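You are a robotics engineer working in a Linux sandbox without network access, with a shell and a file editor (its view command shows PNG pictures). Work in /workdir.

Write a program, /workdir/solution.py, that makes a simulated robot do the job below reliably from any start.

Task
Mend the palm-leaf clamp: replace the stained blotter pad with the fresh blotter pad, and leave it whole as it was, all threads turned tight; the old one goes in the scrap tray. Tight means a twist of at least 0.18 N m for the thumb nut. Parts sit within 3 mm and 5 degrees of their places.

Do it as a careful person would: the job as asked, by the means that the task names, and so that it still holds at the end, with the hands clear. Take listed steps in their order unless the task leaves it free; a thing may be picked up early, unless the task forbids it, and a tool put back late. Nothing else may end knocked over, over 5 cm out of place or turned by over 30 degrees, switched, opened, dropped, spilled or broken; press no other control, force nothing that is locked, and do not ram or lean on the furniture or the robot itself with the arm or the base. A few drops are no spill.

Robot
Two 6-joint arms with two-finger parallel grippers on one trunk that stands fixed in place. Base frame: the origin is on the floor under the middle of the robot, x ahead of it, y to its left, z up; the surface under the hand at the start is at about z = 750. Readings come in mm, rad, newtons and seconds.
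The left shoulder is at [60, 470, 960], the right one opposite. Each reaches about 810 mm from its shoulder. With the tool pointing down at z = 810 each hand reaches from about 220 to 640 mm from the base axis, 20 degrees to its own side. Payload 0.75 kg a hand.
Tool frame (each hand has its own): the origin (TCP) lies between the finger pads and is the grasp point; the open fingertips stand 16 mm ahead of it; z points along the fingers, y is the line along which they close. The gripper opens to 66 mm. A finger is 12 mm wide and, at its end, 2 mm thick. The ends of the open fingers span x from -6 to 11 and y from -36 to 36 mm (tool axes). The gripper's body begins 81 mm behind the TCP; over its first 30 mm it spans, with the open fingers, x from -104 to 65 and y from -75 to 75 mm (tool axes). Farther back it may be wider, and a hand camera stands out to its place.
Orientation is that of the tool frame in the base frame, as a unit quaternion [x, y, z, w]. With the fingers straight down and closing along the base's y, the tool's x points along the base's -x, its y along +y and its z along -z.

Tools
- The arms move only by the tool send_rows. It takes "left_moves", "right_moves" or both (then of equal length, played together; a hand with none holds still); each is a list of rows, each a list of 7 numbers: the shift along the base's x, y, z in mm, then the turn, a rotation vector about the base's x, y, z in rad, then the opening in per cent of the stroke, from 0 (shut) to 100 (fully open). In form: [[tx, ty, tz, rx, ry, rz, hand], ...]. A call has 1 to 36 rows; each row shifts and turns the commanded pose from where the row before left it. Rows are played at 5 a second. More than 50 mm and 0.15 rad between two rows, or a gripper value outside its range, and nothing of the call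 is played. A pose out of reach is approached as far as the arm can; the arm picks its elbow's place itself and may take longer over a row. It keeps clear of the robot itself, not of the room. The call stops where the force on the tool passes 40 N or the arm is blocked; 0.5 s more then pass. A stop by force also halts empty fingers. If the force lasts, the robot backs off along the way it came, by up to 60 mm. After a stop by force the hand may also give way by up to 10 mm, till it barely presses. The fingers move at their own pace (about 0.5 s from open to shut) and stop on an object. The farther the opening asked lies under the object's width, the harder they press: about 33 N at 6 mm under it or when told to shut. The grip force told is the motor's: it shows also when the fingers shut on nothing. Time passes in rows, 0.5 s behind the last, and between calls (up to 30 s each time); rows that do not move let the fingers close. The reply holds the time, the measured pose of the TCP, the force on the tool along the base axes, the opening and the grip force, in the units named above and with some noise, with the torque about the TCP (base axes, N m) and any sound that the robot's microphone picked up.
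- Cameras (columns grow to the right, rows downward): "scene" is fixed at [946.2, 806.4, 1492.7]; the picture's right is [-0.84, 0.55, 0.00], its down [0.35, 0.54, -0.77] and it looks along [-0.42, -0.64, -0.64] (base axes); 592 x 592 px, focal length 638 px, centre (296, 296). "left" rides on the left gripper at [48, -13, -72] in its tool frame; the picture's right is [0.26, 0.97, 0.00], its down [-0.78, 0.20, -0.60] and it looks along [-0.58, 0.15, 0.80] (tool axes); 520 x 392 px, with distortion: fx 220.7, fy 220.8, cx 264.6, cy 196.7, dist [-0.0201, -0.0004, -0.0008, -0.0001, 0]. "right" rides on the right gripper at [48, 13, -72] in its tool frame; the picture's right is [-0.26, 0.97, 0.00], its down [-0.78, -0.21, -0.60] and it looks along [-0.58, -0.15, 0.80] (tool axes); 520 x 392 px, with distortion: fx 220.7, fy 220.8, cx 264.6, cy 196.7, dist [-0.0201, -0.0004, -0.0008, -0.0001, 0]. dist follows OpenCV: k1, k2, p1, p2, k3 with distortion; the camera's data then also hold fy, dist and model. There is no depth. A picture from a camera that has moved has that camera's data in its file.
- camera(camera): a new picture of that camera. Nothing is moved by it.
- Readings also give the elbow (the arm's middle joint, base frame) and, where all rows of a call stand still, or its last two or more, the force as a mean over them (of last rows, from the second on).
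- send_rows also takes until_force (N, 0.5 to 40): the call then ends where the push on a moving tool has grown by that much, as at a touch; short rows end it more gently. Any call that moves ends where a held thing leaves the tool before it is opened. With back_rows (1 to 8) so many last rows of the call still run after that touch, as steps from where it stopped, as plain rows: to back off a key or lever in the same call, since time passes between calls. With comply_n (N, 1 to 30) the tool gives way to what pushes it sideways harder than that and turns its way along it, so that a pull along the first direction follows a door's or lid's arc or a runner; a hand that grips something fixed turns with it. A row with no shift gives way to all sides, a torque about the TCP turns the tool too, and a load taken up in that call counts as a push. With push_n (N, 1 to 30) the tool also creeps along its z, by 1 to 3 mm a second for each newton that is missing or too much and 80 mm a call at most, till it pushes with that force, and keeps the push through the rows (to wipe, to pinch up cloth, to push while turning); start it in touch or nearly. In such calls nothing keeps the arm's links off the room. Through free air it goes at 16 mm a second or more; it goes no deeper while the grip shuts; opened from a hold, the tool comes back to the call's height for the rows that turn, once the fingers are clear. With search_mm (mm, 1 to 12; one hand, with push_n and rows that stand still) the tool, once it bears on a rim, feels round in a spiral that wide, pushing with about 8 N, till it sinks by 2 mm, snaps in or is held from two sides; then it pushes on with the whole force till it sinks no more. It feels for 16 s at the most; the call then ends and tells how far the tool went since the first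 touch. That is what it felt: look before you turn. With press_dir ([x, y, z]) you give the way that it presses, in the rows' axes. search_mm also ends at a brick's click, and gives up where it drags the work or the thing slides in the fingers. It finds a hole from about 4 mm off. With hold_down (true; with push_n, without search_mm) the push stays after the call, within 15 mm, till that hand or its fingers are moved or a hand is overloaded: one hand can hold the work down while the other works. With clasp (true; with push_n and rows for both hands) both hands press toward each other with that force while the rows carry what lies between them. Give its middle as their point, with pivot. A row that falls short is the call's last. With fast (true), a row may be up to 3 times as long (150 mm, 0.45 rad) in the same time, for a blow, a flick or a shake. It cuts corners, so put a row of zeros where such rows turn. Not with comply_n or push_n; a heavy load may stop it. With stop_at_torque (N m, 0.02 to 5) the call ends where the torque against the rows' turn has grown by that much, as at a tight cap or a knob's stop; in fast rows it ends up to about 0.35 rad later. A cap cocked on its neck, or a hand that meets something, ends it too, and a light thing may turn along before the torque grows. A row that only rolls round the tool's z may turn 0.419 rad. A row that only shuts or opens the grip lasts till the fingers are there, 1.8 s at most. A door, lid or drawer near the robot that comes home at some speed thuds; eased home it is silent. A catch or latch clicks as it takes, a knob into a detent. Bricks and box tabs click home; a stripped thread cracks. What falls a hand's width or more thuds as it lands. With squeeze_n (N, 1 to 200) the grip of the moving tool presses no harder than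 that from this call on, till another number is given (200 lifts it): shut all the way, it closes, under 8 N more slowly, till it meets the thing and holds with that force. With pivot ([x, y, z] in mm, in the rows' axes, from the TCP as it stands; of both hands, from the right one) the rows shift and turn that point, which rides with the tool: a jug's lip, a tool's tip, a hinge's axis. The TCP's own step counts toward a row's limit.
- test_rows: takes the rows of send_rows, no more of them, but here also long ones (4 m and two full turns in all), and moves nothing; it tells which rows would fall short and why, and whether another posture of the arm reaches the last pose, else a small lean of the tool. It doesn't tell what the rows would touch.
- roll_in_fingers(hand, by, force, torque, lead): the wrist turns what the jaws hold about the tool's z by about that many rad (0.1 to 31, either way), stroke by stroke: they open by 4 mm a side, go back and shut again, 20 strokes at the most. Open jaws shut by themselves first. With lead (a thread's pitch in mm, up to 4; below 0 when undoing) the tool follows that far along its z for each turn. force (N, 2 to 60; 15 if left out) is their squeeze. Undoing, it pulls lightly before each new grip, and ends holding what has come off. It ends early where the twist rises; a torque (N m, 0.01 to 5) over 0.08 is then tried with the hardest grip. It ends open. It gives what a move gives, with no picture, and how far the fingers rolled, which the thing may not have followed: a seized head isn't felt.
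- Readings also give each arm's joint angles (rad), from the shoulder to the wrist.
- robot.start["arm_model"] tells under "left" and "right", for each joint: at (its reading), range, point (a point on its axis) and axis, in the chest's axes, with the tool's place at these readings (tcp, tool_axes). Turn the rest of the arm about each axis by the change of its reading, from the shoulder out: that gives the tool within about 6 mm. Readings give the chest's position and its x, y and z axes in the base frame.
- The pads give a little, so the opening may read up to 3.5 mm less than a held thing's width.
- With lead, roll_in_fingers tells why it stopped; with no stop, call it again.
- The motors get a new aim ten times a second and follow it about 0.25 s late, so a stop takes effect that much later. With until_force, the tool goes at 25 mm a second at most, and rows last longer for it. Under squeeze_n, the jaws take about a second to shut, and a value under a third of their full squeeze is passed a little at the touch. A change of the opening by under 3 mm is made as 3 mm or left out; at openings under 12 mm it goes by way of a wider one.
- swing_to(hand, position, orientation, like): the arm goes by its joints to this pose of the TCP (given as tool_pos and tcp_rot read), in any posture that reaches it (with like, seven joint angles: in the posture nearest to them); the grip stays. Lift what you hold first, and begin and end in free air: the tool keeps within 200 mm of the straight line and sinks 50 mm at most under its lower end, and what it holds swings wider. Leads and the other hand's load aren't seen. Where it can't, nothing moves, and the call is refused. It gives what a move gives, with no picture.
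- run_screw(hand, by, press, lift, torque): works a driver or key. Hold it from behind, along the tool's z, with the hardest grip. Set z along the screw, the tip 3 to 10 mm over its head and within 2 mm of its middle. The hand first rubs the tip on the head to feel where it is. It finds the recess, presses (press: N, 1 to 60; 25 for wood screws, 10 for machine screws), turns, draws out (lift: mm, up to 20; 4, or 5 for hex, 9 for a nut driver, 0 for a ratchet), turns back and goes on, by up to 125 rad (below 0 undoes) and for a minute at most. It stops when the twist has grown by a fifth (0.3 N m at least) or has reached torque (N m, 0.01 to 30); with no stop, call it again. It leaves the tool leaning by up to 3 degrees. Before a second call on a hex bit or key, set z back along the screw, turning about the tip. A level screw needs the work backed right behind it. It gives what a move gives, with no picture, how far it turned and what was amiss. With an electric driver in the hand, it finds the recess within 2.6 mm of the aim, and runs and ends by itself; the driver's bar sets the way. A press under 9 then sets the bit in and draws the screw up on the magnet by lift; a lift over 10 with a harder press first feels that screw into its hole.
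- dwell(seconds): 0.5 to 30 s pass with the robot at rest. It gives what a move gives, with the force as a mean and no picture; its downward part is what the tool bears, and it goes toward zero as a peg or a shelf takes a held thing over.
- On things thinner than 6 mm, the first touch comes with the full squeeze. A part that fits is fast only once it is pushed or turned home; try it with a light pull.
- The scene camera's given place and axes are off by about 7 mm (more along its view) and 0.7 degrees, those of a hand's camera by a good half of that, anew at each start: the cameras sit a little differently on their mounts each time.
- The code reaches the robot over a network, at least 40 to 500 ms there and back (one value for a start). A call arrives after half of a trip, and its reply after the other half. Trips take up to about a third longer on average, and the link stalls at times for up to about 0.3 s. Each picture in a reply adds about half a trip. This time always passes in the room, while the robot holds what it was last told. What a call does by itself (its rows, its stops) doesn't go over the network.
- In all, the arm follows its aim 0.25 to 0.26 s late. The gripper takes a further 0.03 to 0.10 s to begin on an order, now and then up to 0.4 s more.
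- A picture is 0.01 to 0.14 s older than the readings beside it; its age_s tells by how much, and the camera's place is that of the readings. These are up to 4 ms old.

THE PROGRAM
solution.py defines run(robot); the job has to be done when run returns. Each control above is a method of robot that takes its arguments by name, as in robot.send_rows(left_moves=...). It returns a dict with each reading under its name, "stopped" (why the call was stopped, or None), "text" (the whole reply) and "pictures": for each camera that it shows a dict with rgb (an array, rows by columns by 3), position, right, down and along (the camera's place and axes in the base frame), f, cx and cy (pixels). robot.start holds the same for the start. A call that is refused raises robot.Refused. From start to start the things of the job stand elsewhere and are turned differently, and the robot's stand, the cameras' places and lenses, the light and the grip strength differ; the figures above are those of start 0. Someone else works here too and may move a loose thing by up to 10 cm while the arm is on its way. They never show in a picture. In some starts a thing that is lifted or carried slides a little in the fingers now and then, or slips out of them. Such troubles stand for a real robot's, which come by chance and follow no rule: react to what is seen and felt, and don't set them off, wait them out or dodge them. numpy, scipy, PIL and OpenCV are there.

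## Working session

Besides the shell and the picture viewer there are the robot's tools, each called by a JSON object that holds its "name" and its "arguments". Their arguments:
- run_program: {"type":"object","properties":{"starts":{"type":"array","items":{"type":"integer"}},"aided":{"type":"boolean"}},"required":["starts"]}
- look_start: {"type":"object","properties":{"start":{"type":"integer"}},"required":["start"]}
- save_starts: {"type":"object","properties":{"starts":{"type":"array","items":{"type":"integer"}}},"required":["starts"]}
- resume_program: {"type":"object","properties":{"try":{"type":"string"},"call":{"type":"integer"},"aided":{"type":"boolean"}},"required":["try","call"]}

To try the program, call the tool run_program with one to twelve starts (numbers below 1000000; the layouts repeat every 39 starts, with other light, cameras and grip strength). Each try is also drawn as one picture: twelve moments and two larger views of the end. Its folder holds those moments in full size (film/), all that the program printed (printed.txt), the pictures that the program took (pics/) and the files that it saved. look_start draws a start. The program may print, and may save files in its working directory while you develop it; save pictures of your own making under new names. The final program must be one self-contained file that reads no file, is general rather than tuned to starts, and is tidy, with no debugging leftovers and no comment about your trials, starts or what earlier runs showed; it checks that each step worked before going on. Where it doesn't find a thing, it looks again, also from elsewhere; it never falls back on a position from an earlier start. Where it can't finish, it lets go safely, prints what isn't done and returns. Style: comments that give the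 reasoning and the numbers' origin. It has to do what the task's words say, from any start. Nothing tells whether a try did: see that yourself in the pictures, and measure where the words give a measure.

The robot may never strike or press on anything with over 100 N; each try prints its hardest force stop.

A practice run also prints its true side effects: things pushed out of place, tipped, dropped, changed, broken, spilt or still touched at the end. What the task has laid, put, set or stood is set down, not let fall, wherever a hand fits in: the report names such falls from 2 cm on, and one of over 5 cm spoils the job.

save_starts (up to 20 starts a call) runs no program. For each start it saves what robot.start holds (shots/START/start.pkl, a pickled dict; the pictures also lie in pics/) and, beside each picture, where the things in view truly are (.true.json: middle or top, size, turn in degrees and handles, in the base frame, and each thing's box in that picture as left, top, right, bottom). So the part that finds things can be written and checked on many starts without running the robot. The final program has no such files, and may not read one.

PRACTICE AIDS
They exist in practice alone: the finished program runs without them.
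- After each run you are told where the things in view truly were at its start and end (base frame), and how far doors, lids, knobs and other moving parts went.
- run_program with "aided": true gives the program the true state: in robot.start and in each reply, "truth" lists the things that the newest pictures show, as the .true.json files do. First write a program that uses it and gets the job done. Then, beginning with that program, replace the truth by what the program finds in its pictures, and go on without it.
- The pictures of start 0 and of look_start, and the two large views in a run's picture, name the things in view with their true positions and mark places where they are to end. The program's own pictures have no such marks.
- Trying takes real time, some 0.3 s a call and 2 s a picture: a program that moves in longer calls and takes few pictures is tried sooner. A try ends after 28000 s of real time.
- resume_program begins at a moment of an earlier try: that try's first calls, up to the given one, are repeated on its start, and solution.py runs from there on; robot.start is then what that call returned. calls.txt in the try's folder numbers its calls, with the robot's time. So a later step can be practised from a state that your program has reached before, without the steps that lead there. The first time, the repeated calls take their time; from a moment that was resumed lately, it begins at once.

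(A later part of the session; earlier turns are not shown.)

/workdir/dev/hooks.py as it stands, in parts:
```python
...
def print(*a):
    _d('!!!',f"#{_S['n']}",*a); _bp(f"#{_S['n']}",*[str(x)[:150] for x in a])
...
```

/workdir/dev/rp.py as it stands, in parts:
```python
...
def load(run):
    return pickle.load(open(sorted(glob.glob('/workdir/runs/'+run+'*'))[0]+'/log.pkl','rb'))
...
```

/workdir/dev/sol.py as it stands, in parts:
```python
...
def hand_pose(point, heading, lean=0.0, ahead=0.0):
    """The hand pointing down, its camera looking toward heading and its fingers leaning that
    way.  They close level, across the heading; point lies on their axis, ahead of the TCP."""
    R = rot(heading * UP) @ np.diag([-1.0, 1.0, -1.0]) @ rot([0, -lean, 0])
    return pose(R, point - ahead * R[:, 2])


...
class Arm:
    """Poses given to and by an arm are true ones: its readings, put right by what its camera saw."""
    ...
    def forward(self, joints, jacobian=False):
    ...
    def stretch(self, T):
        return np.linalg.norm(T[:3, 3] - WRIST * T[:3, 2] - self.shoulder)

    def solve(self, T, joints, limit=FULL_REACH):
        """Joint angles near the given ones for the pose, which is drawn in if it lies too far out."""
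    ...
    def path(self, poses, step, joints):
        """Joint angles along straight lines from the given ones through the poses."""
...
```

```bash
cd /workdir && for r in 025_start2 025_start11 025_start16 025_start30; do echo == $r; awk '/put_on_posts/{f=1} f&&/(move\*|down\*|hold|put_on_posts)/{print} /STEP|Trying/{f=0}' runs/$r/dbg.txt | sed -e 's/\[([0-9, .()]*)\]//' -e 's/gap [0-9.]* //' | cut -c1-170 | awk '/hold/{ if (p) print; next} {p=/\*/; print}' ; done | sed -e 's/moved \[[^]]*\] //' | head -150
```

```text
== 025_start2
#398 t=715.5 put_on_posts ['left', 'fresh pad']
     #403 down* l [507. 127. 860.] miss [-0.3  0.2 -0.5] [ 0.2 -0.   0. ] F [0.4, 0.0, 0.4] r 566
  #404 hold fresh pad  OK [ 0. -0.  0.] at [506.5 107.9 841.5] tilt [-0.  -0.2] true [511.0, 115.0, 841.0] -90.0 0
     #405 move* l [507. 127. 845.] miss [-0.  -0.1 -0.4] [ 0.1 -0.1  0. ] F [0.5, -1.0, 2.5] r 563
  #406 hold fresh pad  OK [-0.1  0.1 -0. ] at [506.9 107.6 826.2] tilt [-0.2 -0. ] true [511.0, 115.0, 825.0] -90.0 0
     #407 move* l [507. 127. 829.] miss [ 0.  -0.2  0.5] [ 0.  -0.2 -0. ] F [1.0, -0.3, 3.4] r 562
  #408 hold fresh pad  OK [-0. -0. -0.] at [506.9 107.5 811.7] tilt [-0.2 -0. ] true [511.0, 115.0, 811.0] -90.0 0
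     #409 move* l [507. 127. 815.] miss [-0.2  0.2 -0.4] [ 0.  -0.2  0. ] F [0.6, -1.2, 2.3] r 560
  #410 hold fresh pad  OK [-0.2 -0.   0. ] at [506.8 107.8 796.3] tilt [-0.4 -0.1] true [511.0, 115.0, 796.0] -90.0 0
     #411 move* l [507. 127. 809.] miss [ 0.4 -0.6  2.6] [ 0.1 -0.2 -0.1] F [-13.0, 9.1, 3.9] r 560
  #412 hold fresh pad  OK [ 0.2 -0.  -0. ] at [507.3 106.9 793.6] tilt [-0.1 -0.1] true [511.0, 114.0, 793.0] -90.0 0
#428 t=757.0 put_on_posts ['left', 'pale bundle']
     #432 down* l [507. 128. 859.] miss [-0.6  0.7 -3.2] [0.2 0.4 0.1] F [7.4, -5.6, -1.2] r 570
  #433 hold pale bundle  OK [-0.  -0.1  0. ] at [505.6 108.5 840.3] tilt [ 0.4 -0.2] true [510.0, 115.0, 840.0] -90.0 0
     #434 move* l [507. 128. 841.] miss [-0.5  0.3 -1.6] [0.2 0.4 0.1] F [-2.0, 1.7, 2.2] r 567
  #435 hold pale bundle  OK [-0.  0. -0.] at [505.8 108.3 823.9] tilt [ 0.4 -0.2] true [510.0, 115.0, 824.0] -90.0 0
     #436 move* l [507. 128. 825.] miss [-0.7  0.5 -2.1] [ 0.3  0.5 -0. ] F [-2.6, 1.0, 1.6] r 565
  #437 hold pale bundle  OK [ 0. -0.  0.] at [505.5 108.3 806.9] tilt [ 0.5 -0.3] true [510.0, 115.0, 807.0] -90.0 0
     #438 move* l [507. 128. 818.] miss [ 0.1 -0.2  1.8] [ 0.1  0.2 -0. ] F [6.5, -4.5, 10.8] r 564
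  #439 hold pale bundle  OK [ 0. -0.  0.] at [506.4 107.5 804.3] tilt [ 0.2 -0.1] true [511.0, 114.0, 804.0] -90.0 0
#455 t=795.2 put_on_posts ['left', 'top pad']
     #459 down* l [506. 128. 857.] miss [-0.7  0.3 -1.5] [-0.2  0.1  0.1] F [7.2, -4.9, 0.9] r 570
  #460 hold top pad  OK [-0. -0.  0.] at [505.1 107.9 840.6] tilt [0.  0.1] true [510.0, 115.0, 840.0] -90.0 0
     #461 move* l [506. 128. 840.] miss [-0.3 -0.1  0.6] [-0.2 -0.2  0.1] F [1.5, -1.2, 3.1] r 568
  #462 hold top pad  OK [-0.1  0.   0. ] at [505.6 107.6 826.4] tilt [-0.3  0.3] true [510.0, 115.0, 824.0] -90.0 0
     #463 move* l [506. 128. 829.] miss [-0.5 -0.2  2.1] [-0.2 -0.1  0.1] F [-2.0, 0.7, 7.5] r 567
  #464 hold top pad  OK [-0.  -0.2  0. ] at [505.4 107.4 816. ] tilt [-0.1  0. ] true [510.0, 114.0, 816.0] -90.0 0
#482 t=835.1 put_on_posts ['left', 'board']
     #488 down* l [506. 126. 860.] miss [ 0.4 -1.2  0.6] [-0.1 -0.1 -0. ] F [3.7, -2.3, 0.2] r 569
  #489 hold board  OK [ 0.1 -0.   0. ] at [506.5 106.5 845.7] tilt [-0.   0.1] true [511.0, 114.0, 846.0] -90.0 1
     #490 move* l [506. 126. 846.] miss [ 1.  -0.9  9. ] [-0.3 -0.4 -0.2] F [3.2, -1.4, 14.8] r 567
  #491 hold board  OK [-0.  -2.4  0.2] at [507.1 106.7 839.2] tilt [-0.4 -2.1] true [511.0, 113.0, 839.0] -90.0 2
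     #492 move* l [506. 126. 842.] miss [ 0.8 -1.2 12.6] [-0.  -0.6 -0.2] F [3.3, -1.9, 7.5] r 561
  #493 hold board  OK [ 0.1 -2.4  0.2] at [507.  106.6 839. ] tilt [-0.5 -2.3] true [511.0, 113.0, 839.0] -90.0 2
     #494 move* l [506. 127. 842.] miss [ 0.3 -1.5 12.8] [-0.3 -0.9 -0.2] F [5.4, -3.6, 7.6] r 556
  #495 hold board  OK [ 0.1 -2.6  0.2] at [506.7 106.  839.1] tilt [-0.9 -2.2] true [511.0, 113.0, 839.0] -90.0 3
     #496 move* l [506. 127. 842.] miss [ 0.4 -1.8 12.8] [-0.  -0.5 -0.2] F [3.3, -2.6, 10.3] r 550
  #497 hold board  OK [-0.  -2.3  0.1] at [506.7 106.1 839.1] tilt [-0.6 -2.3] true [511.0, 113.0, 839.0] -90.0 3
     #498 move* l [506. 128. 842.] miss [ 0.4 -1.4 12.8] [-0.4 -0.6 -0.1] F [3.7, -3.1, 8.8] r 546
  #499 hold board  OK [-0.3 -2.5 -0. ] at [506.9 106.3 838.7] tilt [-0.9 -2.1] true [511.0, 113.0, 839.0] -90.0 3
     #500 move* l [506. 128. 842.] miss [ 0.8 -1.6 12.1] [-0.2 -0.6 -0.2] F [-3.2, 3.4, 16.8] r 541
  #501 hold board  OK [ 0.1 -2.4  0. ] at [507.  106.1 838.6] tilt [-0.6 -2.2] true [511.0, 113.0, 839.0] -90.0 3
     #502 move* l [506. 129. 842.] miss [ 1.  -1.8 12.1] [-0.4 -0.4 -0.2] F [-2.3, 3.9, 17.3] r 536
  #503 hold board  OK [-0.1 -2.9  0. ] at [507.2 105.9 838.6] tilt [-0.5 -2.5] true [512.0, 113.0, 839.0] -90.0 3
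== 025_start11
#400 t=687.6 put_on_posts ['left', 'fresh pad']
     #407 down* l [511. 181. 857.] miss [-0.6  0.1  0.3] [ 0.1 -0.1 -0.3] F [-8.7, 6.1, -1.4] r 542
  #408 hold fresh pad  OK [ 0.  -0.1 -0. ] at [509.8 160.6 842.2] tilt [-0.  -0.2] true [509.0, 167.0, 842.0] -90.0 0
     #409 move* l [511. 181. 843.] miss [ 0.5 -0.9  0.5] [-0.  0. -0.] F [1.1, -0.9, 3.0] r 540
  #410 hold fresh pad  OK [-0.1 -0.   0. ] at [510.9 159.6 827.9] tilt [-0.1  0. ] true [510.0, 166.0, 828.0] -90.0 1
     #411 move* l [511. 181. 828.] miss [-0.  -0.5  0.4] [ 0.1 -0.2 -0.1] F [0.9, -1.6, 1.9] r 538
  #412 hold fresh pad  OK [-0. -0.  0.] at [510.5 160.  813.4] tilt [-0.2 -0.1] true [509.0, 166.0, 813.0] -90.0 0
     #413 move* l [511. 181. 814.] miss [ 0.  -0.6  0.6] [-0.1 -0.2 -0.1] F [0.4, -0.8, 2.6] r 536
  #414 hold fresh pad  OK [ 0. -0.  0.] at [510.5 159.9 799.1] tilt [-0.1  0.1] true [509.0, 166.0, 799.0] -90.0 1
     #415 move* l [511. 181. 806.] miss [ 0.  -0.7  2.4] [-0.1 -0.1 -0.2] F [0.7, -0.4, 8.3] r 535
  #416 hold fresh pad  OK [ 0.2  0.  -0. ] at [510.5 159.8 793.5] tilt [0.1 0.1] true [510.0, 166.0, 793.0] -90.0 0
#437 t=743.8 put_on_posts ['left', 'pale bundle']
     #442 down* l [511. 181. 859.] miss [-0.1 -0.3 -0.3] [ 0.2  0.1 -0.1] F [2.1, -2.9, 0.3] r 544
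  #443 hold pale bundle  OK [-0. -0. -0.] at [510.2 160.  843.1] tilt [ 0.1 -0.2] true [509.0, 166.0, 843.0] -90.0 0
     #444 move* l [511. 181. 844.] miss [-0.2 -1.   0.8] [-0.1 -0.1 -0.3] F [0.8, -0.5, 1.8] r 541
  #445 hold pale bundle  OK [ 0.  0. -0.] at [510.1 159.4 829.1] tilt [-0.1  0.1] true [509.0, 166.0, 830.0] -90.0 0
     #446 move* l [511. 181. 830.] miss [-0.3 -1.   0.5] [ 0.1  0.1 -0.2] F [1.1, -0.6, 2.1] r 539
  #447 hold pale bundle  OK [-0.1 -0.   0. ] at [510.  159.3 814.7] tilt [ 0.  -0.1] true [509.0, 166.0, 815.0] -90.0 0
     #448 move* l [511. 181. 818.] miss [-0.4 -0.4  1.6] [-0.1  0.  -0.2] F [1.7, -1.5, 6.0] r 538
  #449 hold pale bundle  OK [-0.1  0.  -0. ] at [509.9 159.9 804.2] tilt [-0.   0.1] true [509.0, 166.0, 805.0] -90.0 0
#467 t=783.9 put_on_posts ['left', 'top pad']
#488 t=811.5 put_on_posts ['left', 'top pad']
     #492 down* l [510. 181. 858.] miss [-0.8 -0.1  1.3] [0.2 0.1 0.1] F [-9.0, 4.7, -0.4] r 542
  #493 hold top pad  OK [-0.  -0.1 -0. ] at [508.6 160.2 843.2] tilt [ 0.1 -0.3] true [509.0, 167.0, 843.0] -90.0 0
     #494 move* l [510. 181. 844.] miss [ 0.  -1.2  1.6] [-0.1 -0.1  0. ] F [1.2, -1.3, 2.2] r 540
  #495 hold top pad  OK [-0. -0.  0.] at [509.4 159.  830.2] tilt [-0.1  0.1] true [510.0, 166.0, 830.0] -90.0 1
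     #496 move* l [510. 181. 831.] miss [-0.1 -0.8  1.3] [-0.1 -0.1 -0.2] F [1.6, -0.4, 3.2] r 538
  #497 hold top pad  OK [-0. -0.  0.] at [509.2 159.5 816.6] tilt [-0.1  0.1] true [510.0, 166.0, 817.0] -90.0 1
#517 t=852.4 put_on_posts ['left', 'board']
     #524 down* l [509. 182. 860.] miss [ 0.3 -0.4  0.2] [-0.1 -0.1 -0. ] F [4.1, -2.6, -0.7] r 543
  #525 hold board  OK [ 0.1 -0.  -0. ] at [509.2 159.6 845.3] tilt [-0.   0.1] true [509.0, 166.0, 846.0] -90.0 1
     #526 move* l [509. 182. 845.] miss [ 0.4 -0.2  0.9] [ 0.1 -0.3 -0.1] F [0.9, -0.2, 1.7] r 540
  #527 hold board  OK [-0.1 -0.   0. ] at [509.2 160.1 831.2] tilt [-0.4 -0.1] true [509.0, 167.0, 832.0] -90.0 1
== 025_start16
#359 t=577.4 put_on_posts ['left', 'fresh pad']
     #365 down* l [414.  38. 857.] miss [ 1.  -1.4  1.5] [-0.2 -0.2  0. ] F [-3.7, 5.3, -0.3] r 568
  #366 hold fresh pad  OK [ 0. -0.  0.] at [415.3  14.6 843.6] tilt [-0.1  0.2] true [410.0, 17.0, 843.0] -90.0 0
     #367 move* l [414.  38. 844.] miss [ 1.4 -2.  10.1] [-0.6 -0.6 -0. ] F [2.7, -3.8, 15.3] r 566
  #368 hold fresh pad  OK [ 0.1 -0.6  0. ] at [415.8  14.  838.9] tilt [-0.5 -0. ] true [410.0, 16.0, 839.0] -90.0 1
     #369 move* l [414.  38. 839.] miss [ 1.4 -2.  15. ] [-0.9 -0.8  0. ] F [0.6, -0.3, 19.4] r 563
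  #370 hold fresh pad  OK [-0.1 -0.8 -0. ] at [415.9  13.8 838.9] tilt [-0.9  0.1] true [411.0, 16.0, 839.0] -90.0 1
     #371 move* l [414.  38. 839.] miss [ 1.5 -2.1 14.8] [-0.7 -0.7 -0.2] F [0.5, -0.1, 20.5] r 561
  #372 hold fresh pad  OK [-0.  -0.6  0. ] at [415.9  13.8 838.9] tilt [-0.7  0. ] true [411.0, 16.0, 839.0] -90.0 1
     #373 move* l [414.  38. 839.] miss [ 1.5 -2.1 14.9] [-0.8 -0.6 -0.1] F [-0.3, 0.1, 20.0] r 559
  #374 hold fresh pad  OK [ 0.1 -0.8 -0. ] at [415.9  13.9 838.9] tilt [-0.5 -0. ] true [411.0, 16.0, 839.0] -90.0 1
     #375 move* l [414.  39. 839.] miss [ 1.5 -2.1 14.9] [-1.1 -0.8 -0.1] F [-2.0, 1.7, 19.6] r 557
  #376 hold fresh pad  OK [-0.1 -1.   0. ] at [416.   13.7 839. ] tilt [-0.9  0.1] true [411.0, 16.0, 839.0] -90.0 1
     #377 move* l [414.  39. 839.] miss [ 1.5 -1.8 14.8] [-0.9 -0.8 -0.1] F [-1.2, 2.0, 17.4] r 554
  #378 hold fresh pad  OK [ 0.1 -0.9  0. ] at [416.   14.1 839. ] tilt [-0.7  0. ] true [411.0, 16.0, 839.0] -90.0 1
     #379 move* l [414.  39. 839.] miss [ 1.6 -1.9 14.9] [-1.3 -0.7 -0.1] F [-4.6, 5.2, 17.1] r 551
  #380 hold fresh pad  OK [-0.  -1.2  0. ] at [416.   13.9 839. ] tilt [-0.7  0.1] true [411.0, 16.0, 839.0] -90.0 1
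#428 t=685.7 put_on_posts ['left', 'fresh pad']
     #436 down* l [413.  35. 857.] miss [0.1 0.2 1.1] [-0.1 -0.1  0.1] F [2.8, -4.8, 1.4] r 570
  #437 hold fresh pad  OK [-0. -0.  0.] at [412.8  14.5 843.1] tilt [-0.2  0. ] true [409.0, 18.0, 843.0] -90.0 0
     #438 move* l [413.  35. 843.] miss [ 1.  -1.   1.4] [-0.4 -0.3  0.1] F [1.6, -2.1, 2.8] r 567
  #439 hold fresh pad  OK [ 0.1 -0.   0. ] at [413.8  13.3 829.8] tilt [-0.3  0.3] true [410.0, 17.0, 830.0] -90.0 0
     #440 move* l [413.  35. 830.] miss [ 0.6 -1.1  0.9] [-0.2 -0.3  0. ] F [-1.1, 1.5, 2.1] r 565
  #441 hold fresh pad  OK [-0.1 -0.1  0. ] at [413.3  13.1 816.2] tilt [-0.3  0.1] true [410.0, 17.0, 816.0] -90.0 0
     #442 move* l [413.  35. 816.] miss [-1.1 -0.8  1.3] [-0.3 -0.  -0. ] F [1.8, -1.8, 2.9] r 564
  #443 hold fresh pad  OK [-0.1 -0.   0. ] at [411.5  13.5 802.8] tilt [-0.1  0.3] true [408.0, 18.0, 803.0] -90.0 0
     #444 move* l [413.  35. 806.] miss [-1.  -0.4  2.2] [-0.   0.1 -0.1] F [-2.8, 3.5, 5.4] r 563
  #445 hold fresh pad  OK [ 0.   0.1 -0. ] at [411.6  14.  793.1] tilt [0.1 0.1] true [409.0, 18.0, 793.0] -90.0 0
#463 t=738.2 put_on_posts ['left', 'pale bundle']
     #470 down* l [412.  34. 859.] miss [ 0.   0.1 -0.1] [-0.1 -0.1  0.1] F [5.6, -6.5, 1.2] r 569
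  #471 hold pale bundle  OK [-0. -0.  0.] at [412.   14.1 843.4] tilt [-0.1  0. ] true [409.0, 18.0, 844.0] -90.0 0
     #472 move* l [412.  34. 844.] miss [-0.2  0.2  1. ] [-0.1 -0.2 -0. ] F [0.5, -0.5, 1.8] r 566
  #473 hold pale bundle  OK [-0.1  0.1  0. ] at [411.7  14.3 829.6] tilt [-0.3  0.2] true [409.0, 18.0, 830.0] -90.0 0
     #474 move* l [412.  34. 830.] miss [-1.  -0.9  0.4] [-0.3  0.1 -0. ] F [1.9, -2.7, 3.6] r 565
  #475 hold pale bundle  OK [ 0. -0.  0.] at [410.9  12.8 815.3] tilt [0.1 0.2] true [409.0, 17.0, 816.0] -90.0 0
     #476 move* l [412.  34. 818.] miss [-0.   0.3  1.4] [-0.3 -0.3  0. ] F [-1.1, 2.6, 3.4] r 563
  #477 hold pale bundle  OK [-0.1  0.  -0. ] at [411.9  14.3 804.1] tilt [-0.4  0.3] true [409.0, 19.0, 805.0] -90.0 0
#496 t=792.3 put_on_posts ['left', 'top pad']
     #502 down* l [412.  35. 859.] miss [0.3 0.3 2.9] [ 0.1  0.1 -0.2] F [-5.9, 6.9, -0.7] r 567
  #503 hold top pad  OK [-0. -0. -0.] at [412.   14.8 844.9] tilt [ 0.1 -0.1] true [409.0, 18.0, 845.0] -90.0 0
     #504 move* l [412.  35. 847.] miss [-0.2  0.4  1.1] [-0.1 -0.1 -0.1] F [1.1, -3.0, 1.7] r 565
  #505 hold top pad  OK [ 0.1 -0.   0. ] at [411.5  14.8 831.2] tilt [0. 0.] true [409.0, 19.0, 831.0] -90.0 0
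     #506 move* l [412.  35. 833.] miss [0.4 0.  1.2] [-0.1 -0.1 -0.1] F [1.9, -1.4, 2.0] r 563
  #507 hold top pad  OK [-0.1 -0.1  0. ] at [412.1  14.3 817.5] tilt [-0.2  0.1] true [409.0, 18.0, 817.0] -90.0 0
#524 t=835.4 put_on_posts ['left', 'board']
     #529 down* l [412.  34. 860.] miss [-1.   0.4 -1.1] [0.  0.1 0.1] F [6.5, -7.9, -0.2] r 569
  #530 hold board  OK [ 0.2 -0.  -0. ] at [411.2  14.7 844. ] tilt [ 0.2 -0. ] true [408.0, 19.0, 845.0] -90.0 0
     #531 move* l [412.  34. 844.] miss [-0.8  0.4  0.5] [ 0.1 -0.  -0.2] F [1.4, -2.6, 1.4] r 566
  #532 hold board  OK [-0. -0.  0.] at [411.4  14.8 829.6] tilt [-0.  -0.1] true [408.0, 19.0, 830.0] -90.0 0
== 025_start30
#338 t=545.1 put_on_posts ['left', 'fresh pad']
     #342 down* l [398. 183. 858.] miss [-0.3 -1.   0.8] [ 0.2 -0.1  0. ] F [1.6, -0.5, -0.3] r 454
  #343 hold fresh pad  OK [-0. -0.  0.] at [397.6 161.1 842.7] tilt [-0.1 -0.2] true [405.0, 166.0, 842.0] -90.0 0
     #344 move* l [398. 183. 844.] miss [-0.2 -0.5  0.9] [-0.2 -0.  -0.1] F [1.1, -0.7, 3.7] r 451
  #345 hold fresh pad  OK [-0.2 -5.3  0.1] at [397.6 161.8 827. ] tilt [-0.2 -5.1] true [405.0, 167.0, 827.0] -90.0 5
     #346 move* l [398. 185. 833.] miss [-0.2  0.5 -1.5] [ 0.2 -0.1 -0.1] F [9.0, -6.4, -3.6] r 438
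  #347 hold fresh pad  OK [ 0. -0.  0.] at [397.6 162.5 816.3] tilt [-0.1 -0.2] true [405.0, 167.0, 816.0] -90.0 0
     #348 move* l [398. 185. 817.] miss [ 0.   0.4 -0.2] [ 0.2 -0.1 -0. ] F [-0.1, -0.6, 3.5] r 435
  #349 hold fresh pad  OK [ 0.  0. -0.] at [397.9 162.5 801.2] tilt [-0.  -0.2] true [405.0, 167.0, 801.0] -90.0 0
     #350 move* l [398. 185. 806.] miss [0.4 0.2 2.4] [ 0.2 -0.  -0.1] F [0.9, 0.4, 7.8] r 434
  #351 hold fresh pad  OK [ 0.3  0.4 -0.1] at [398.2 164.3 793.6] tilt [0.3 0.2] true [405.0, 167.0, 793.0] -91.0 0
#368 t=585.2 put_on_posts ['left', 'pale bundle']
     #375 down* l [397. 183. 858.] miss [-0.4 -0.1  0. ] [ 0.1 -0.1 -0.1] F [3.8, -3.1, 0.8] r 453
  #376 hold pale bundle  OK [-0. -0. -0.] at [397.  161.9 843.5] tilt [-0.1 -0.1] true [405.0, 167.0, 843.0] -91.0 0
     #377 move* l [398. 183. 843.] miss [-0.1  0.9  0.5] [ 0.1 -0.1  0.1] F [1.1, -1.6, 1.5] r 450
  #378 hold pale bundle  OK [ 0.1  0.7 -0. ] at [397.3 162.9 829.4] tilt [-0.   0.6] true [405.0, 167.0, 829.0] -91.0 0
     #379 move* l [398. 183. 830.] miss [-0.1  0.9 -0.1] [-0.1 -0.1  0. ] F [1.1, -1.4, 2.3] r 449
  #380 hold pale bundle  OK [-0.1  0.  -0. ] at [397.3 162.8 815. ] tilt [-0.3  0.2] true [405.0, 167.0, 815.0] -91.0 0
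     #381 move* l [398. 183. 817.] miss [-0.1  0.4  1.8] [-0.2 -0.3  0. ] F [-0.8, 0.5, 6.2] r 448
  #382 hold pale bundle  OK [-0.1  0.   0. ] at [397.4 162.3 804.3] tilt [-0.3  0.2] true [405.0, 167.0, 805.0] -91.0 0
```

```bash
cd /workdir && python - <<'E'
import sys,pickle; sys.path.insert(0,'dev')
from sol import *
np.set_printoptions(precision=3,suppress=True,linewidth=200)
st=pickle.load(open('shots/0/start.pkl','rb'))
print(np.array(st['arm_model']['left']['range']))
class R: start=st
a=Arm(R,'left')
for p in [(234,280,787),(234,280,832),(226,284,919),(250,250,787),(260,230,787),(230,330,990),(250,280,1040)]:
    for h in (-np.pi/2,0):
        T=hand_pose(p,h); print(p,round(a.stretch(T)),a.solve(T,a.zero))
L=pickle.load(open('runs/025_start30/lag.pkl','rb'))
for e in L:
    if 500<e['n']<548: print(e['n'],e['path'][-1],e['end'],e['cmd'])
E
cat dev/mock.py | head -120
```

```text
[[-3.054  3.054]
 [-1.815  1.222]
 [ 0.     0.   ]
 [ 0.035  3.107]
 [-3.054  3.054]
 [-1.833  2.199]
 [-3.054  3.054]]
(234, 280, 787) 259 [ 0.829  0.162  2.454 -0.001  0.526 -0.742]
(234, 280, 787) 259 [0.829 0.162 2.454 0.001 0.526 0.827]
(234, 280, 832) 267 [ 0.829  0.009  2.423 -0.001  0.71  -0.742]
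(234, 280, 832) 267 [0.829 0.009 2.423 0.001 0.71  0.827]
(226, 284, 919) 296 [ 0.842 -0.236  2.318 -0.001  1.06  -0.73 ]
(226, 284, 919) 296 [ 0.841 -0.236  2.318  0.001  1.06   0.84 ]
(250, 250, 787) 292 [ 0.858  0.232  2.332 -0.001  0.578 -0.713]
(250, 250, 787) 292 [0.858 0.232 2.332 0.001 0.578 0.856]
(260, 230, 787) 314 [ 0.876  0.278  2.25  -0.001  0.614 -0.695]
(260, 230, 787) 314 [0.875 0.278 2.25  0.001 0.614 0.874]
(230, 330, 990) 318 [ 0.689 -0.434  2.231 -0.001  1.345 -0.883]
(230, 330, 990) 318 [ 0.688 -0.434  2.231  0.001  1.345  0.687]
(250, 280, 1040) 388 [ 0.785 -0.295  1.948 -0.001  1.49  -0.787]
(250, 280, 1040) 388 [ 0.785 -0.295  1.948  0.001  1.49   0.784]
502 [ 0.82   0.006  2.433 -0.003  0.675 -0.753] [ 0.817 -0.054  2.378  0.002  0.886 -0.767] [ 0.855  0.239  2.503  0.041  0.416 -0.7  ]
506 [ 0.817 -0.19   2.278  0.001  1.12  -0.766] [ 0.817 -0.115  2.134  0.013  1.28  -0.785] [ 0.852  0.019  2.349  0.044  0.868 -0.711]
507 [ 0.7    0.381  1.59  -0.002  1.143 -0.882] [ 0.719  0.489  1.496  0.009  1.218 -0.89 ] [ 0.735  0.606  1.673  0.033  0.882 -0.828]
509 [ 0.7    0.421  1.632 -0.003  1.06  -0.875] [ 0.718  0.506  1.575  0.007  1.12  -0.885] [ 0.735  0.642  1.719  0.029  0.795 -0.816]
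511 [ 0.822  0.003  2.435 -0.003  0.676 -0.752] [ 0.816 -0.077  2.387 -0.007  0.888 -0.773] [ 0.856  0.228  2.525  0.026  0.407 -0.695]
513 [ 0.822  0.158  2.465 -0.004  0.492 -0.751] [ 0.813  0.01   2.465 -0.008  0.722 -0.764] [ 0.859  0.378  2.555  0.033  0.221 -0.691]
514 [ 0.822  0.158  2.465 -0.004  0.492 -0.751] [ 0.816  0.01   2.461 -0.008  0.723 -0.764] [ 0.866  0.388  2.555  0.036  0.211 -0.681]
515 [ 0.822  0.158  2.465 -0.004  0.492 -0.751] [ 0.817  0.008  2.466 -0.011  0.725 -0.758] [ 0.868  0.395  2.556  0.038  0.205 -0.675]
516 [ 0.822  0.158  2.465 -0.004  0.492 -0.751] [ 0.82   0.011  2.463 -0.013  0.723 -0.745] [ 0.869  0.4    2.556  0.041  0.199 -0.674]
517 [ 0.822  0.158  2.465 -0.004  0.492 -0.751] [ 0.815  0.012  2.465 -0.008  0.718 -0.759] [ 0.87   0.405  2.557  0.043  0.194 -0.675]
519 [ 0.82   0.006  2.433 -0.003  0.676 -0.752] [ 0.822 -0.058  2.379  0.002  0.883 -0.755] [ 0.868  0.267  2.519  0.048  0.373 -0.678]
521 [ 0.821  0.159  2.465 -0.003  0.492 -0.751] [ 0.822  0.01   2.461 -0.013  0.725 -0.75 ] [ 0.872  0.411  2.558  0.045  0.19  -0.673]
522 [ 0.821  0.159  2.465 -0.003  0.492 -0.751] [ 0.82   0.013  2.461 -0.01   0.724 -0.75 ] [ 0.872  0.418  2.559  0.049  0.183 -0.674]
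523 [ 0.821  0.159  2.465 -0.003  0.492 -0.751] [ 0.818  0.011  2.46  -0.005  0.725 -0.759] [ 0.872  0.423  2.561  0.052  0.178 -0.674]
524 [ 0.821  0.159  2.465 -0.003  0.492 -0.751] [ 0.819  0.012  2.46  -0.008  0.724 -0.757] [ 0.873  0.428  2.562  0.053  0.173 -0.672]
525 [ 0.821  0.159  2.465 -0.003  0.492 -0.751] [ 0.82   0.012  2.457 -0.007  0.728 -0.751] [ 0.874  0.433  2.564  0.054  0.168 -0.671]
527 [ 0.821  0.006  2.433 -0.003  0.676 -0.752] [ 0.822 -0.053  2.377  0.005  0.881 -0.758] [ 0.872  0.294  2.529  0.059  0.346 -0.675]
529 [ 0.822  0.159  2.464 -0.003  0.492 -0.751] [ 0.817  0.012  2.458 -0.004  0.732 -0.76 ] [ 0.875  0.438  2.567  0.056  0.164 -0.671]
530 [ 0.822  0.159  2.464 -0.003  0.492 -0.751] [ 0.821  0.011  2.459 -0.01   0.732 -0.754] [ 0.877  0.445  2.57   0.056  0.157 -0.666]
531 [ 0.822  0.159  2.464 -0.003  0.492 -0.751] [ 0.822  0.011  2.458 -0.013  0.731 -0.748] [ 0.878  0.45   2.571  0.059  0.152 -0.665]
532 [ 0.822  0.159  2.464 -0.003  0.492 -0.751] [ 0.817  0.011  2.459 -0.007  0.733 -0.757] [ 0.878  0.455  2.574  0.063  0.147 -0.667]
533 [ 0.822  0.159  2.464 -0.003  0.492 -0.751] [ 0.82   0.009  2.46  -0.007  0.733 -0.755] [ 0.879  0.459  2.575  0.064  0.143 -0.665]
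535 [ 0.821  0.005  2.434 -0.002  0.676 -0.752] [ 0.822 -0.051  2.374  0.01   0.889 -0.764] [ 0.876  0.32   2.541  0.068  0.32  -0.668]
539 [ 0.822 -0.186  2.274  0.008  1.122 -0.76 ] [ 0.828 -0.071  2.111  0.032  1.262 -0.78 ] [ 0.877  0.102  2.384  0.075  0.773 -0.673]
540 [ 0.699  0.382  1.589 -0.002  1.144 -0.885] [ 0.731  0.539  1.49   0.033  1.174 -0.898] [ 0.754  0.686  1.709  0.059  0.787 -0.801]
542 [ 0.697  0.384  1.583 -0.003  1.147 -0.901] [ 0.727  0.545  1.475  0.029  1.175 -0.917] [ 0.752  0.656  1.706  0.054  0.786 -0.817]
544 [ 0.821  0.004  2.435 -0.003  0.675 -0.752] [ 0.815 -0.072  2.379  0.003  0.894 -0.78 ] [ 0.872  0.314  2.56   0.054  0.311 -0.668]
546 [ 0.822  0.157  2.465 -0.003  0.491 -0.751] [ 0.812 -0.006  2.469 -0.011  0.737 -0.765] [ 0.875  0.462  2.591  0.058  0.125 -0.663]
547 [ 0.822  0.157  2.465 -0.003  0.491 -0.751] [ 0.819 -0.002  2.463 -0.01   0.735 -0.753] [ 0.883  0.473  2.589  0.063  0.115 -0.651]
"""Crude kinematic mock (no vision) that shakes out plain errors in the job logic.  mock.py START [slip-call ...]"""
import sys,pickle,json,glob,types; sys.path.insert(0,'/workdir/dev')
import sol
from sol import *
np.set_printoptions(precision=1,suppress=True,linewidth=200)
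class Refused(Exception): pass
class Rob:
    Refused=Refused
    def __init__(s,n,slips=(),verbose=False):
        s.start=pickle.load(open(f'/workdir/shots/{n}/start.pkl','rb')); s.r=dict(s.start); s.n=0; s.t=0; s.slips=list(slips); s.carry=0; s.v=verbose
        tr={t['name']:t for t in json.load(open(glob.glob(f'/workdir/shots/{n}/pics/*scene*.true.json')[0]))['things']}
        for f in glob.glob(f'/workdir/shots/{n}/pics/*.true.json'):
            tr.update({t['name']:t for t in json.load(open(f))['things']})
        P=lambda k:flat(*tr[k]['centre'][:2],TABLE,np.radians(tr[k]['yaw'])%np.pi)
        C=P('clamp bed'); s.W={'clamp':C,'fresh pad':P('fresh blotter pad'),'scrap tray':P('scrap tray')}
        for k,z in(('stained pad',38),('pale bundle',48),('top pad',61),('board',71)): s.W[k]=raised(C,z)
        s.W['left nut']=C@pose(p=(65,0,87)); s.W['right nut']=C@pose(p=(-65,0,87))
        s.H={'stained pad':10,'fresh pad':10,'top pad':10,'pale bundle':13,'board':16,'left nut':16,'right nut':16}
        s.turns={'left nut':0.,'right nut':0.}; s.A={k:Arm(s,k) for k in('left','right')}; s.cmd={k:a.home for k,a in s.A.items()}; s.q={k:a.zero for k,a in s.A.items()}; s.held={'left':None,'right':None}
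    def fall(s,k):
        P=s.W[k]; z=TABLE
        for o,Q in s.W.items():
            d=np.abs(apply(inverse(Q),P[:3,3]))
            if o==k or Q[2,3]>P[2,3]+2: continue
            if o=='scrap tray' and d[0]<145 and d[1]<50: z=max(z,TABLE+4)
            elif o=='clamp' and d[0]<145 and d[1]<35: z=max(z,TABLE+38)
            elif o in s.H and 'nut' not in o and d[0]<125 and d[1]<35: z=max(z,Q[2,3]+s.H[o])
        if 'nut' in k and k in s.turns: return
        s.W[k]=flat(*P[:2,3],z,yaw_of(P))
    def goto(s,h,T,op):
        a=s.A[h]; q=a.solve(T,s.q[h],605); lag=np.array([0,.018,.006,0,0,0]); old=a.forward(s.q[h]); q=q+lag; R=a.forward(q); Mz=0; F=0; stop=None
        if s.held[h]:
            k,H=s.held[h]
            if op>(20 if 'nut' in k else 48): s.held[h]=None; s.fall(k); s.v and k not in s.turns and print('  put',k,s.W[k][:3,3])
            elif k in s.turns:
                d=rotvec(R[:3,:3]@old[:3,:3].T)[2]; s.turns[k]+=d/2/np.pi; Mz=.05*(d<0)+max(0,-s.turns[k])*6.28*.155
                s.W[k][2,3]=837+np.clip(s.turns[k],0,5.5)
                if s.turns[k]>5.9 and abs(d)<.03 and (R@H)[2,3]>s.W[k][2,3]+3: del s.turns[k]; s.W[k]=R@H
                elif (R@H)[2,3]>s.W[k][2,3]+3: F=-14; R=R.copy(); R[2,3]=old[2,3]; q=a.solve(R,q,605)
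                else: s.held[h]=(k,inverse(R)@s.W[k])
            else:
                s.W[k]=R@H
                if 'nut' in k and s.W[k][2,3]<841.5 and R[2,3]<old[2,3] and any(np.linalg.norm(apply(s.W['clamp'],(x,0,90))-s.W[k][:3,3])<4 for x in(65,-65)): s.turns[k]=5.
                s.carry+=1
                if s.slips and s.carry==s.slips[0]: s.slips.pop(0); s.held[h]=None; s.fall(k); stop='the held thing left the tool'; print('  SLIP',k,s.W[k][:3,3])
        elif op<48:
            for k,hh in s.H.items():
                p=apply(inverse(s.W[k]),apply(R,(0,0,14)))
                if 0<p[2]<hh and abs(p[1])<6 and abs(p[0])<(8 if 'nut' in k else 120) and op<(20 if 'nut' in k else 48): s.held[h]=(k,inverse(R)@s.W[k])
        s.q[h]=q; s.cmd[h]=T; g=op if not s.held[h] else 26 if 'nut' in s.held[h][0] else 53 if s.held[h][0]=='board' else 49
        s.r=dict(s.r); s.r.update({h+'_tool_pos':R[:3,3],h+'_tcp_rot':Rotation.from_matrix(R[:3,:3]).as_quat(),h+'_joint angles':np.insert(q,2,0),h+'_finger_gap':g,h+'_ft_force':[0,0,F],h+'_moment':[0,0,Mz],'stopped':stop})
        if stop: s.cmd[h]=R
        s.op=op; return stop
    def send_rows(s,**k):
        (h,rows),=[(n[:-6],v) for n,v in k.items() if n.endswith('_moves')]; s.n+=1; s.t+=.9+.2*len(rows)
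        assert 0<len(rows)<=36
        for r in rows:
            T=s.cmd[h]; turn=np.linalg.norm(r[3:6]); assert np.linalg.norm(r[:3])<=50 and (turn<=.15 or turn<=.419 and np.linalg.norm(np.cross(r[3:6],T[:3,2]))<.02 and np.linalg.norm(r[:3])<2),r
            if s.goto(h,pose(rot(r[3:6])@T[:3,:3],T[:3,3]+r[:3]),r[6]*.66): break
        return s.r
    def swing_to(s,hand,position,orientation,like):
        s.n+=1; s.t+=3; s.goto(hand,pose(Rotation.from_quat(orientation).as_matrix(),position),s.r[hand+'_finger_gap']-8*bool(s.held[hand])); return s.r
class V:
    def __init__(s,j): s.joints=j
    def from_above(s,c,cam,xs,ys,z):
        x,y=np.meshgrid(xs,ys); return np.where(x<165,-1.,1.)
def view(self,p=None): self.robot.n+=1; self.robot.t+=.5; return V(self.read_joints())
def locate(self,thing,radius=15.,turn=.12,still=False,view=None,around=None):
    view=view or self.view(); P=self.robot.W[thing.name]; around=thing.pose[:2,3] if around is None else around
    if np.abs(P[:2,3]-around).max()>radius or (not thing.askew and abs(P[2,3]-thing.rest)>5): return False
    thing.pose=P.copy(); return True
def check_hold(self):
    if not self.grips(self.held): raise Mishap('left the fingers')
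    self.hold=inverse(self.tool())@self.robot.W[self.held.name]; return True
Arm.view,Arm.locate,Arm.check_hold=view,locate,check_hold
sol.on_posts=lambda v,c,cl:cl.pose; sol.find_mount=lambda v,n:n
if __name__=='__main__':
    r=Rob(int(sys.argv[1]),map(int,sys.argv[2:]),True); run(r); print(r.n,round(r.t),r.carry,r.turns,{k:P[:3,3] for k,P in r.W.items()})
```

```bash
cd /workdir && grep -n "r 2[5-9][0-9]$\|Trying\|STEP" runs/025_start30/dbg.txt | cut -c1-170 | head -70; sed -n 498,506p runs/025_start30/calls.txt
```

```text
1:=== #0 t=None STEP find the clamp, the tray and the fresh pad
28:=== #27 t=41.1 STEP take the left nut off
104:=== #113 t=166.2 STEP take the right nut off
197:=== #216 t=314.3 STEP take the board off
209:     #226 move l [235. 279. 799.] miss [-1.1  0.6 -2. ] [-0.1  0.1  0.1] F [-1.2, 0.8, 0.1] r 262
211:     #228 down l [235. 279. 785.] miss [-0.1  0.7  1. ] [0.2 0.1 0.1] F [-0.4, 1.3, -2.8] r 260
212:     #229 down* l [235. 279. 771.] miss [ 1.  -1.1  0.7] [-0.3  0.1  0.1] F [0.9, 0.9, 7.9] r 259
213:     #232 move l [237. 278. 818.] miss [ 1.8 -2.1  2.2] [-0.2 -0.2 -0. ] F [-0.7, 0.9, -6.5] r 267
215:=== #233 t=344.8 STEP take the top pad off
226:     #242 move l [236. 280. 814.] miss [ 1.5 -2.7  2.5] [-0.4 -0.3  0.1] F [0.0, -1.3, -6.4] r 264
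228:     #244 down l [236. 280. 799.] miss [ 0.  -0.6 -0. ] [ 0.  -0.4  0.3] F [1.3, -0.9, 0.4] r 262
229:     #245 down* l [236. 280. 785.] miss [ 1.8 -1.6  1. ] [-0.3 -0.1  0.5] F [0.5, -0.2, 7.7] r 260
230:     #248 move l [238. 278. 831.] miss [ 0.7 -0.6  1.5] [-0.4  0.  -0.2] F [0.2, 0.1, -5.6] r 270
232:=== #249 t=373.4 STEP take the pale bundle off
244:     #259 move l [236. 279. 825.] miss [ 3.7 -1.5  2.3] [-0.4 -0.5 -0.2] F [3.7, -2.3, -6.9] r 267
246:     #261 down l [236. 279. 810.] miss [-0.4 -0.3 -0.4] [0.  0.2 0. ] F [-1.0, 1.4, -0.7] r 264
247:     #262 down* l [236. 279. 797.] miss [-0.5  0.1  1.3] [0.  0.  0.2] F [-1.3, 0.2, 5.3] r 262
248:     #265 move l [235. 280. 843.] miss [ 1.1 -0.2  1.4] [-0.1 -0.2  0.1] F [0.1, -0.3, -6.6] r 271
250:=== #266 t=405.0 STEP put the stained pad into the scrap tray
287:=== #302 t=471.3 STEP put the fresh pad on
344:=== #355 t=565.2 STEP put the pale bundle on
353:     #360 move l [234. 281. 855.] miss [-1.2 -0.6  1.8] [-0.3 -0.1 -0. ] F [0.4, -0.6, 1.9] r 274
355:     #362 down l [233. 281. 810.] miss [-0.2 -1.6 -0.1] [-0.3  0.  -0.2] F [0.7, -1.5, -0.3] r 261
356:     #363 down l [233. 281. 810.] miss [0.  0.2 0.2] [ 0.4 -0.2  0.3] F [-2.5, 3.5, -0.8] r 261
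358:     #365 down l [234. 280. 798.] miss [-0.9  0.5 -0.8] [ 0.2 -0.   0.1] F [-1.9, 2.9, -0.3] r 260
360:     #367 move* l [233. 281. 812.] miss [ 1.1 -0.7  1.4] [ 0.1 -0.2 -0. ] F [0.3, -0.3, -8.0] r 261
379:=== #386 t=612.6 STEP put the top pad on
388:     #391 move l [236. 280. 842.] miss [1.  0.6 0.3] [-0.1  0.1 -0.2] F [1.1, -0.4, 4.7] r 271
390:     #393 down l [233. 280. 797.] miss [-0.2 -0.   0.9] [-0.2 -0.  -0.1] F [0.7, -0.5, 0.4] r 259
392:     #395 down l [234. 280. 787.] miss [-0.4 -0.2 -0.3] [0.1 0.1 0.3] F [0.8, -1.8, -1.0] r 259
394:     #397 move* l [234. 279. 802.] miss [ 2.2 -1.4  0.7] [ 0.2 -0.2 -0. ] F [-0.1, 0.3, -7.6] r 261
410:=== #413 t=652.3 STEP put the board on
419:     #418 move l [236. 280. 832.] miss [ 0.9 -0.8  1.4] [-0.3  0.1 -0.1] F [0.9, -0.6, 3.9] r 268
421:     #420 down l [233. 281. 787.] miss [ 1.4 -0.3  2.5] [-0.1  0.   0.2] F [-0.7, 1.5, -0.4] r 257
422:     #421 down l [233. 281. 787.] miss [0.6 0.4 2.7] [ 0.1 -0.1 -0.1] F [-1.2, 2.3, -0.8] r 257
423:     #422 down l [233. 281. 787.] miss [0.6 0.3 2.9] [ 0.2 -0.2 -0.3] F [-1.9, 1.3, -1.9] r 257
424:     #423 down l [233. 281. 787.] miss [ 0.9 -1.9  1.9] [-0.3  0.  -0.5] F [-1.5, -0.2, -2.1] r 257
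425:     #424 down l [233. 281. 787.] miss [ 1.3 -0.5  2.2] [-0.  -0.2  0. ] F [-1.4, 2.5, -0.7] r 257
427:     #426 down l [233. 281. 787.] miss [0.9 0.4 2.5] [ 0.1 -0.3 -0. ] F [-1.3, 1.2, -0.5] r 257
428:     #427 down l [233. 281. 787.] miss [ 0.7 -0.7  1.2] [-0.1  0.  -0.2] F [0.7, -1.2, 0.3] r 257
430:     #429 down l [233. 281. 773.] miss [ 1.1  0.1 16.4] [-0.1 -0.5 -0.2] F [0.8, -2.4, 3.5] r 256
431:     #430 down l [233. 281. 773.] miss [-1.1  1.7 23.5] [0.3 0.3 0.3] F [1.0, -0.5, 4.1] r 256
432:     #431 down l [233. 281. 773.] miss [-4.3  4.2 31.7] [1.1 0.8 0.1] F [0.2, -0.6, 4.5] r 256
433:     #432 down l [233. 281. 773.] miss [-6.6  5.4 36.6] [1.2 1.5 0.1] F [2.1, -0.3, 0.6] r 256
434:     #433 down l [233. 281. 773.] miss [-7.6  7.4 38.7] [ 1.5  1.3 -0. ] F [-2.1, 3.1, -0.9] r 256
435:!!! #433 Trying again: the fingers don't come to rest beside the board.
438:     #436 move l [226. 288. 872.] miss [-3.1  1.5 37. ] [ 1.   1.3 -0.1] F [0.2, -1.1, -5.7] r 276
447:     #441 move l [233. 281. 832.] miss [-6.2  8.  32. ] [ 1.9  2.1 -0. ] F [-0.3, -0.3, 3.6] r 266
449:     #443 down l [233. 281. 787.] miss [-10.   10.9  32.4] [1.9 2.  0.1] F [-0.7, 1.6, 0.5] r 257
450:     #444 down l [233. 281. 787.] miss [-9.9 11.5 31.3] [2.  1.9 0.1] F [-2.4, 2.9, -0.3] r 257
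451:     #445 down l [233. 281. 787.] miss [-9.1 10.6 30.7] [2.  1.8 0.1] F [-3.1, 3.4, 1.7] r 257
452:     #446 down l [233. 281. 787.] miss [-9.3 10.7 29. ] [ 2.1  1.8 -0.1] F [-1.7, 2.8, -0.3] r 257
453:     #447 down l [233. 281. 787.] miss [-8.5  9.8 29.2] [ 2.   1.6 -0.3] F [3.3, -2.8, -0.6] r 257
455:     #449 down l [233. 281. 787.] miss [-9.4 11.  28.4] [ 2.2  1.6 -0.2] F [-2.2, 3.8, -0.3] r 258
456:     #450 down l [233. 281. 787.] miss [-9.   9.5 28.6] [ 1.9  1.8 -0.2] F [-0.9, 1.4, -1.4] r 258
457:     #451 down l [233. 281. 787.] miss [-9.3  9.4 27.9] [ 1.9  1.8 -0.3] F [-1.2, -0.3, 1.0] r 258
458:     #452 down l [233. 281. 787.] miss [-9.1 10.3 26.6] [ 2.   2.  -0.2] F [0.4, -0.1, -0.5] r 258
459:     #453 down l [233. 281. 787.] miss [-8.5 10.6 26.2] [2.1 1.7 0. ] F [-1.7, 1.1, -0.6] r 258
461:     #455 down l [233. 281. 787.] miss [-8.3  9.3 26.4] [2.  1.6 0.2] F [1.1, -1.0, 4.6] r 258
462:     #456 down l [233. 281. 787.] miss [-8.9 11.1 26.2] [ 2.4  1.8 -0.1] F [1.8, -1.8, 4.0] r 258
463:     #457 down l [233. 281. 787.] miss [-9.6 12.7 27.7] [ 2.7  2.1 -0.3] F [1.6, -0.1, 3.3] r 258
464:     #458 down l [233. 281. 787.] miss [-10.4  13.3  29. ] [ 3.1  2.5 -0.3] F [1.7, 0.2, -0.7] r 258
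465:     #459 down l [233. 281. 787.] miss [-10.7  13.3  29.1] [ 2.9  2.8 -0.2] F [-2.1, 0.6, 0.0] r 258
467:     #461 move l [234. 281. 832.] miss [-6.3  9.8 22.6] [ 3.2  2.8 -0.5] F [-1.0, 3.8, 0.4] r 266
469:     #463 down l [233. 281. 787.] miss [-10.6  13.8  30.8] [ 2.9  2.5 -0.4] F [-2.4, 2.9, 0.9] r 257
470:     #464 down l [233. 281. 787.] miss [-10.1  13.   30.5] [ 3.1  2.5 -0.3] F [-3.9, 3.1, 0.5] r 257
471:     #465 down l [233. 281. 787.] miss [-11.4  14.3  31.1] [ 3.   2.7 -0.7] F [-2.3, 2.5, 1.7] r 257
472:     #466 down l [233. 281. 787.] miss [-10.4  14.2  30.2] [ 3.2  2.7 -0.1] F [0.8, -0.1, -0.4] r 257
473:     #467 down l [233. 281. 787.] miss [-10.4  14.1  31.7] [ 3.2  2.6 -0.1] F [-1.3, 1.1, 1.4] r 257
475:     #469 move l [233. 281. 832.] miss [-6.3  8.6 24.2] [ 3.5  3.1 -0.4] F [-0.1, 0.3, -1.1] r 266
498 816.3 s send_rows
499 818.9 s send_rows
500 821.6 s send_rows
501 821.7 s camera
502 823.3 s send_rows
503 823.4 s camera
504 824.4 s send_rows
505 825.2 s send_rows
506 827.3 s send_rows
```

```bash
cd /workdir && python - <<'E'
import sys,pickle,glob; sys.path.insert(0,'dev')
from sol import *
np.set_printoptions(precision=1,suppress=True,linewidth=200)
st=pickle.load(open('shots/0/start.pkl','rb'))
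for run in sorted(glob.glob('runs/025*')):
    n=run.split('start')[1]
    class R: start=pickle.load(open(f'shots/{n}/start.pkl','rb'))
    A={k:Arm(R,k) for k in('left','right')}
    L=pickle.load(open(run+'/lag.pkl','rb'))
    big=[]; low=[]
    for e in L:
        a=A[e['arm']]; T=a.forward(e['path'][-1]); E=a.forward(e['end']); d=E[:3,3]-T[:3,3]
        if e['noise'] and np.linalg.norm(d)>8: big.append((e['n'],int(np.linalg.norm(d)),int(a.stretch(T)),int(e['adrift']),int(1000*np.abs(e['end']-e['path'][-1]).max())))
        if T[2,3]<800: low.append((int(T[0,3]),int(T[1,3]),int(a.stretch(T)),int(np.linalg.norm(d))))
    print(run,len(L),big[:22]); print('    lowest x',sorted(low)[:3],'least r',sorted(low,key=lambda t:t[2])[:3])
E
```

```text
runs/025_start0 32 []
    lowest x [] least r []
runs/025_start1 121 []
    lowest x [(287, -58, 464, 0), (287, -58, 464, 1), (287, -58, 465, 0)] least r [(294, 256, 316, 0), (294, 256, 316, 1), (296, 256, 318, 1)]
runs/025_start11 217 [(468, 184, 545, 1, 802)]
    lowest x [(332, -32, 510, 1), (332, -32, 510, 2), (332, -32, 511, 0)] least r [(342, 285, 341, 1), (342, 285, 342, 0), (342, 286, 342, 1)]
runs/025_start14 75 [(289, 205, 316, 1, 903), (292, 11, 527, 1, 19), (294, 11, 534, 1, 26), (298, 15, 505, 0, 24), (299, 15, 505, 0, 27), (300, 13, 505, 0, 24), (303, 11, 513, 0, 15), (304, 9, 509, 0, 16), (306, 38, 505, 1, 72), (309, 11, 519, 1, 17), (310, 12, 523, 1, 18), (314, 38, 505, 1, 81), (317, 10, 520, 1, 16), (318, 10, 524, 1, 16), (322, 37, 505, 1, 70), (325, 10, 519, 1, 12), (326, 11, 523, 1, 15), (330, 37, 505, 1, 65), (333, 10, 518, 1, 17), (334, 11, 557, 1, 41)]
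    lowest x [(291, 249, 316, 205), (346, 121, 446, 1), (346, 121, 447, 0)] least r [(291, 249, 316, 205), (348, 73, 437, 1), (348, 73, 438, 2)]
runs/025_start16 258 [(215, 8, 579, 0, 14), (306, 8, 257, 0, 22), (344, 8, 591, 0, 25)]
    lowest x [(245, 256, 286, 2), (245, 256, 287, 1), (246, 254, 288, 0)] least r [(245, 256, 286, 2), (245, 256, 287, 1), (246, 256, 287, 1)]
runs/025_start2 205 [(628, 8, 452, 1, 11), (630, 9, 466, 1, 16)]
    lowest x [(335, -35, 495, 2), (336, -35, 495, 1), (336, -34, 507, 4)] least r [(348, 279, 339, 1), (347, 276, 343, 1), (347, 276, 344, 1)]
runs/025_start22 51 [(31, 8, 579, 0, 12)]
    lowest x [(298, 220, 356, 1), (298, 220, 356, 6), (298, 220, 357, 2)] least r [(298, 220, 356, 1), (298, 220, 356, 6), (298, 220, 357, 2)]
runs/025_start30 282 [(429, 16, 254, 0, 62), (430, 23, 254, 0, 101), (431, 31, 254, 0, 150), (432, 37, 254, 0, 179), (433, 39, 254, 0, 188), (436, 36, 274, 0, 175), (437, 23, 463, 0, 113), (439, 24, 455, 0, 116), (441, 33, 264, 0, 180), (443, 35, 255, 0, 174), (444, 34, 255, 0, 170), (445, 33, 255, 0, 166), (446, 31, 255, 0, 161), (447, 31, 255, 0, 158), (449, 31, 255, 0, 157), (450, 30, 255, 0, 157), (451, 30, 255, 0, 154), (452, 29, 255, 0, 152), (453, 29, 255, 0, 149), (455, 28, 255, 0, 148), (456, 29, 255, 0, 155), (457, 31, 255, 0, 166)]
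    lowest x [(236, 279, 255, 2), (236, 279, 255, 2), (236, 279, 255, 2)] least r [(236, 280, 254, 1), (237, 279, 254, 16), (237, 279, 254, 23)]
```

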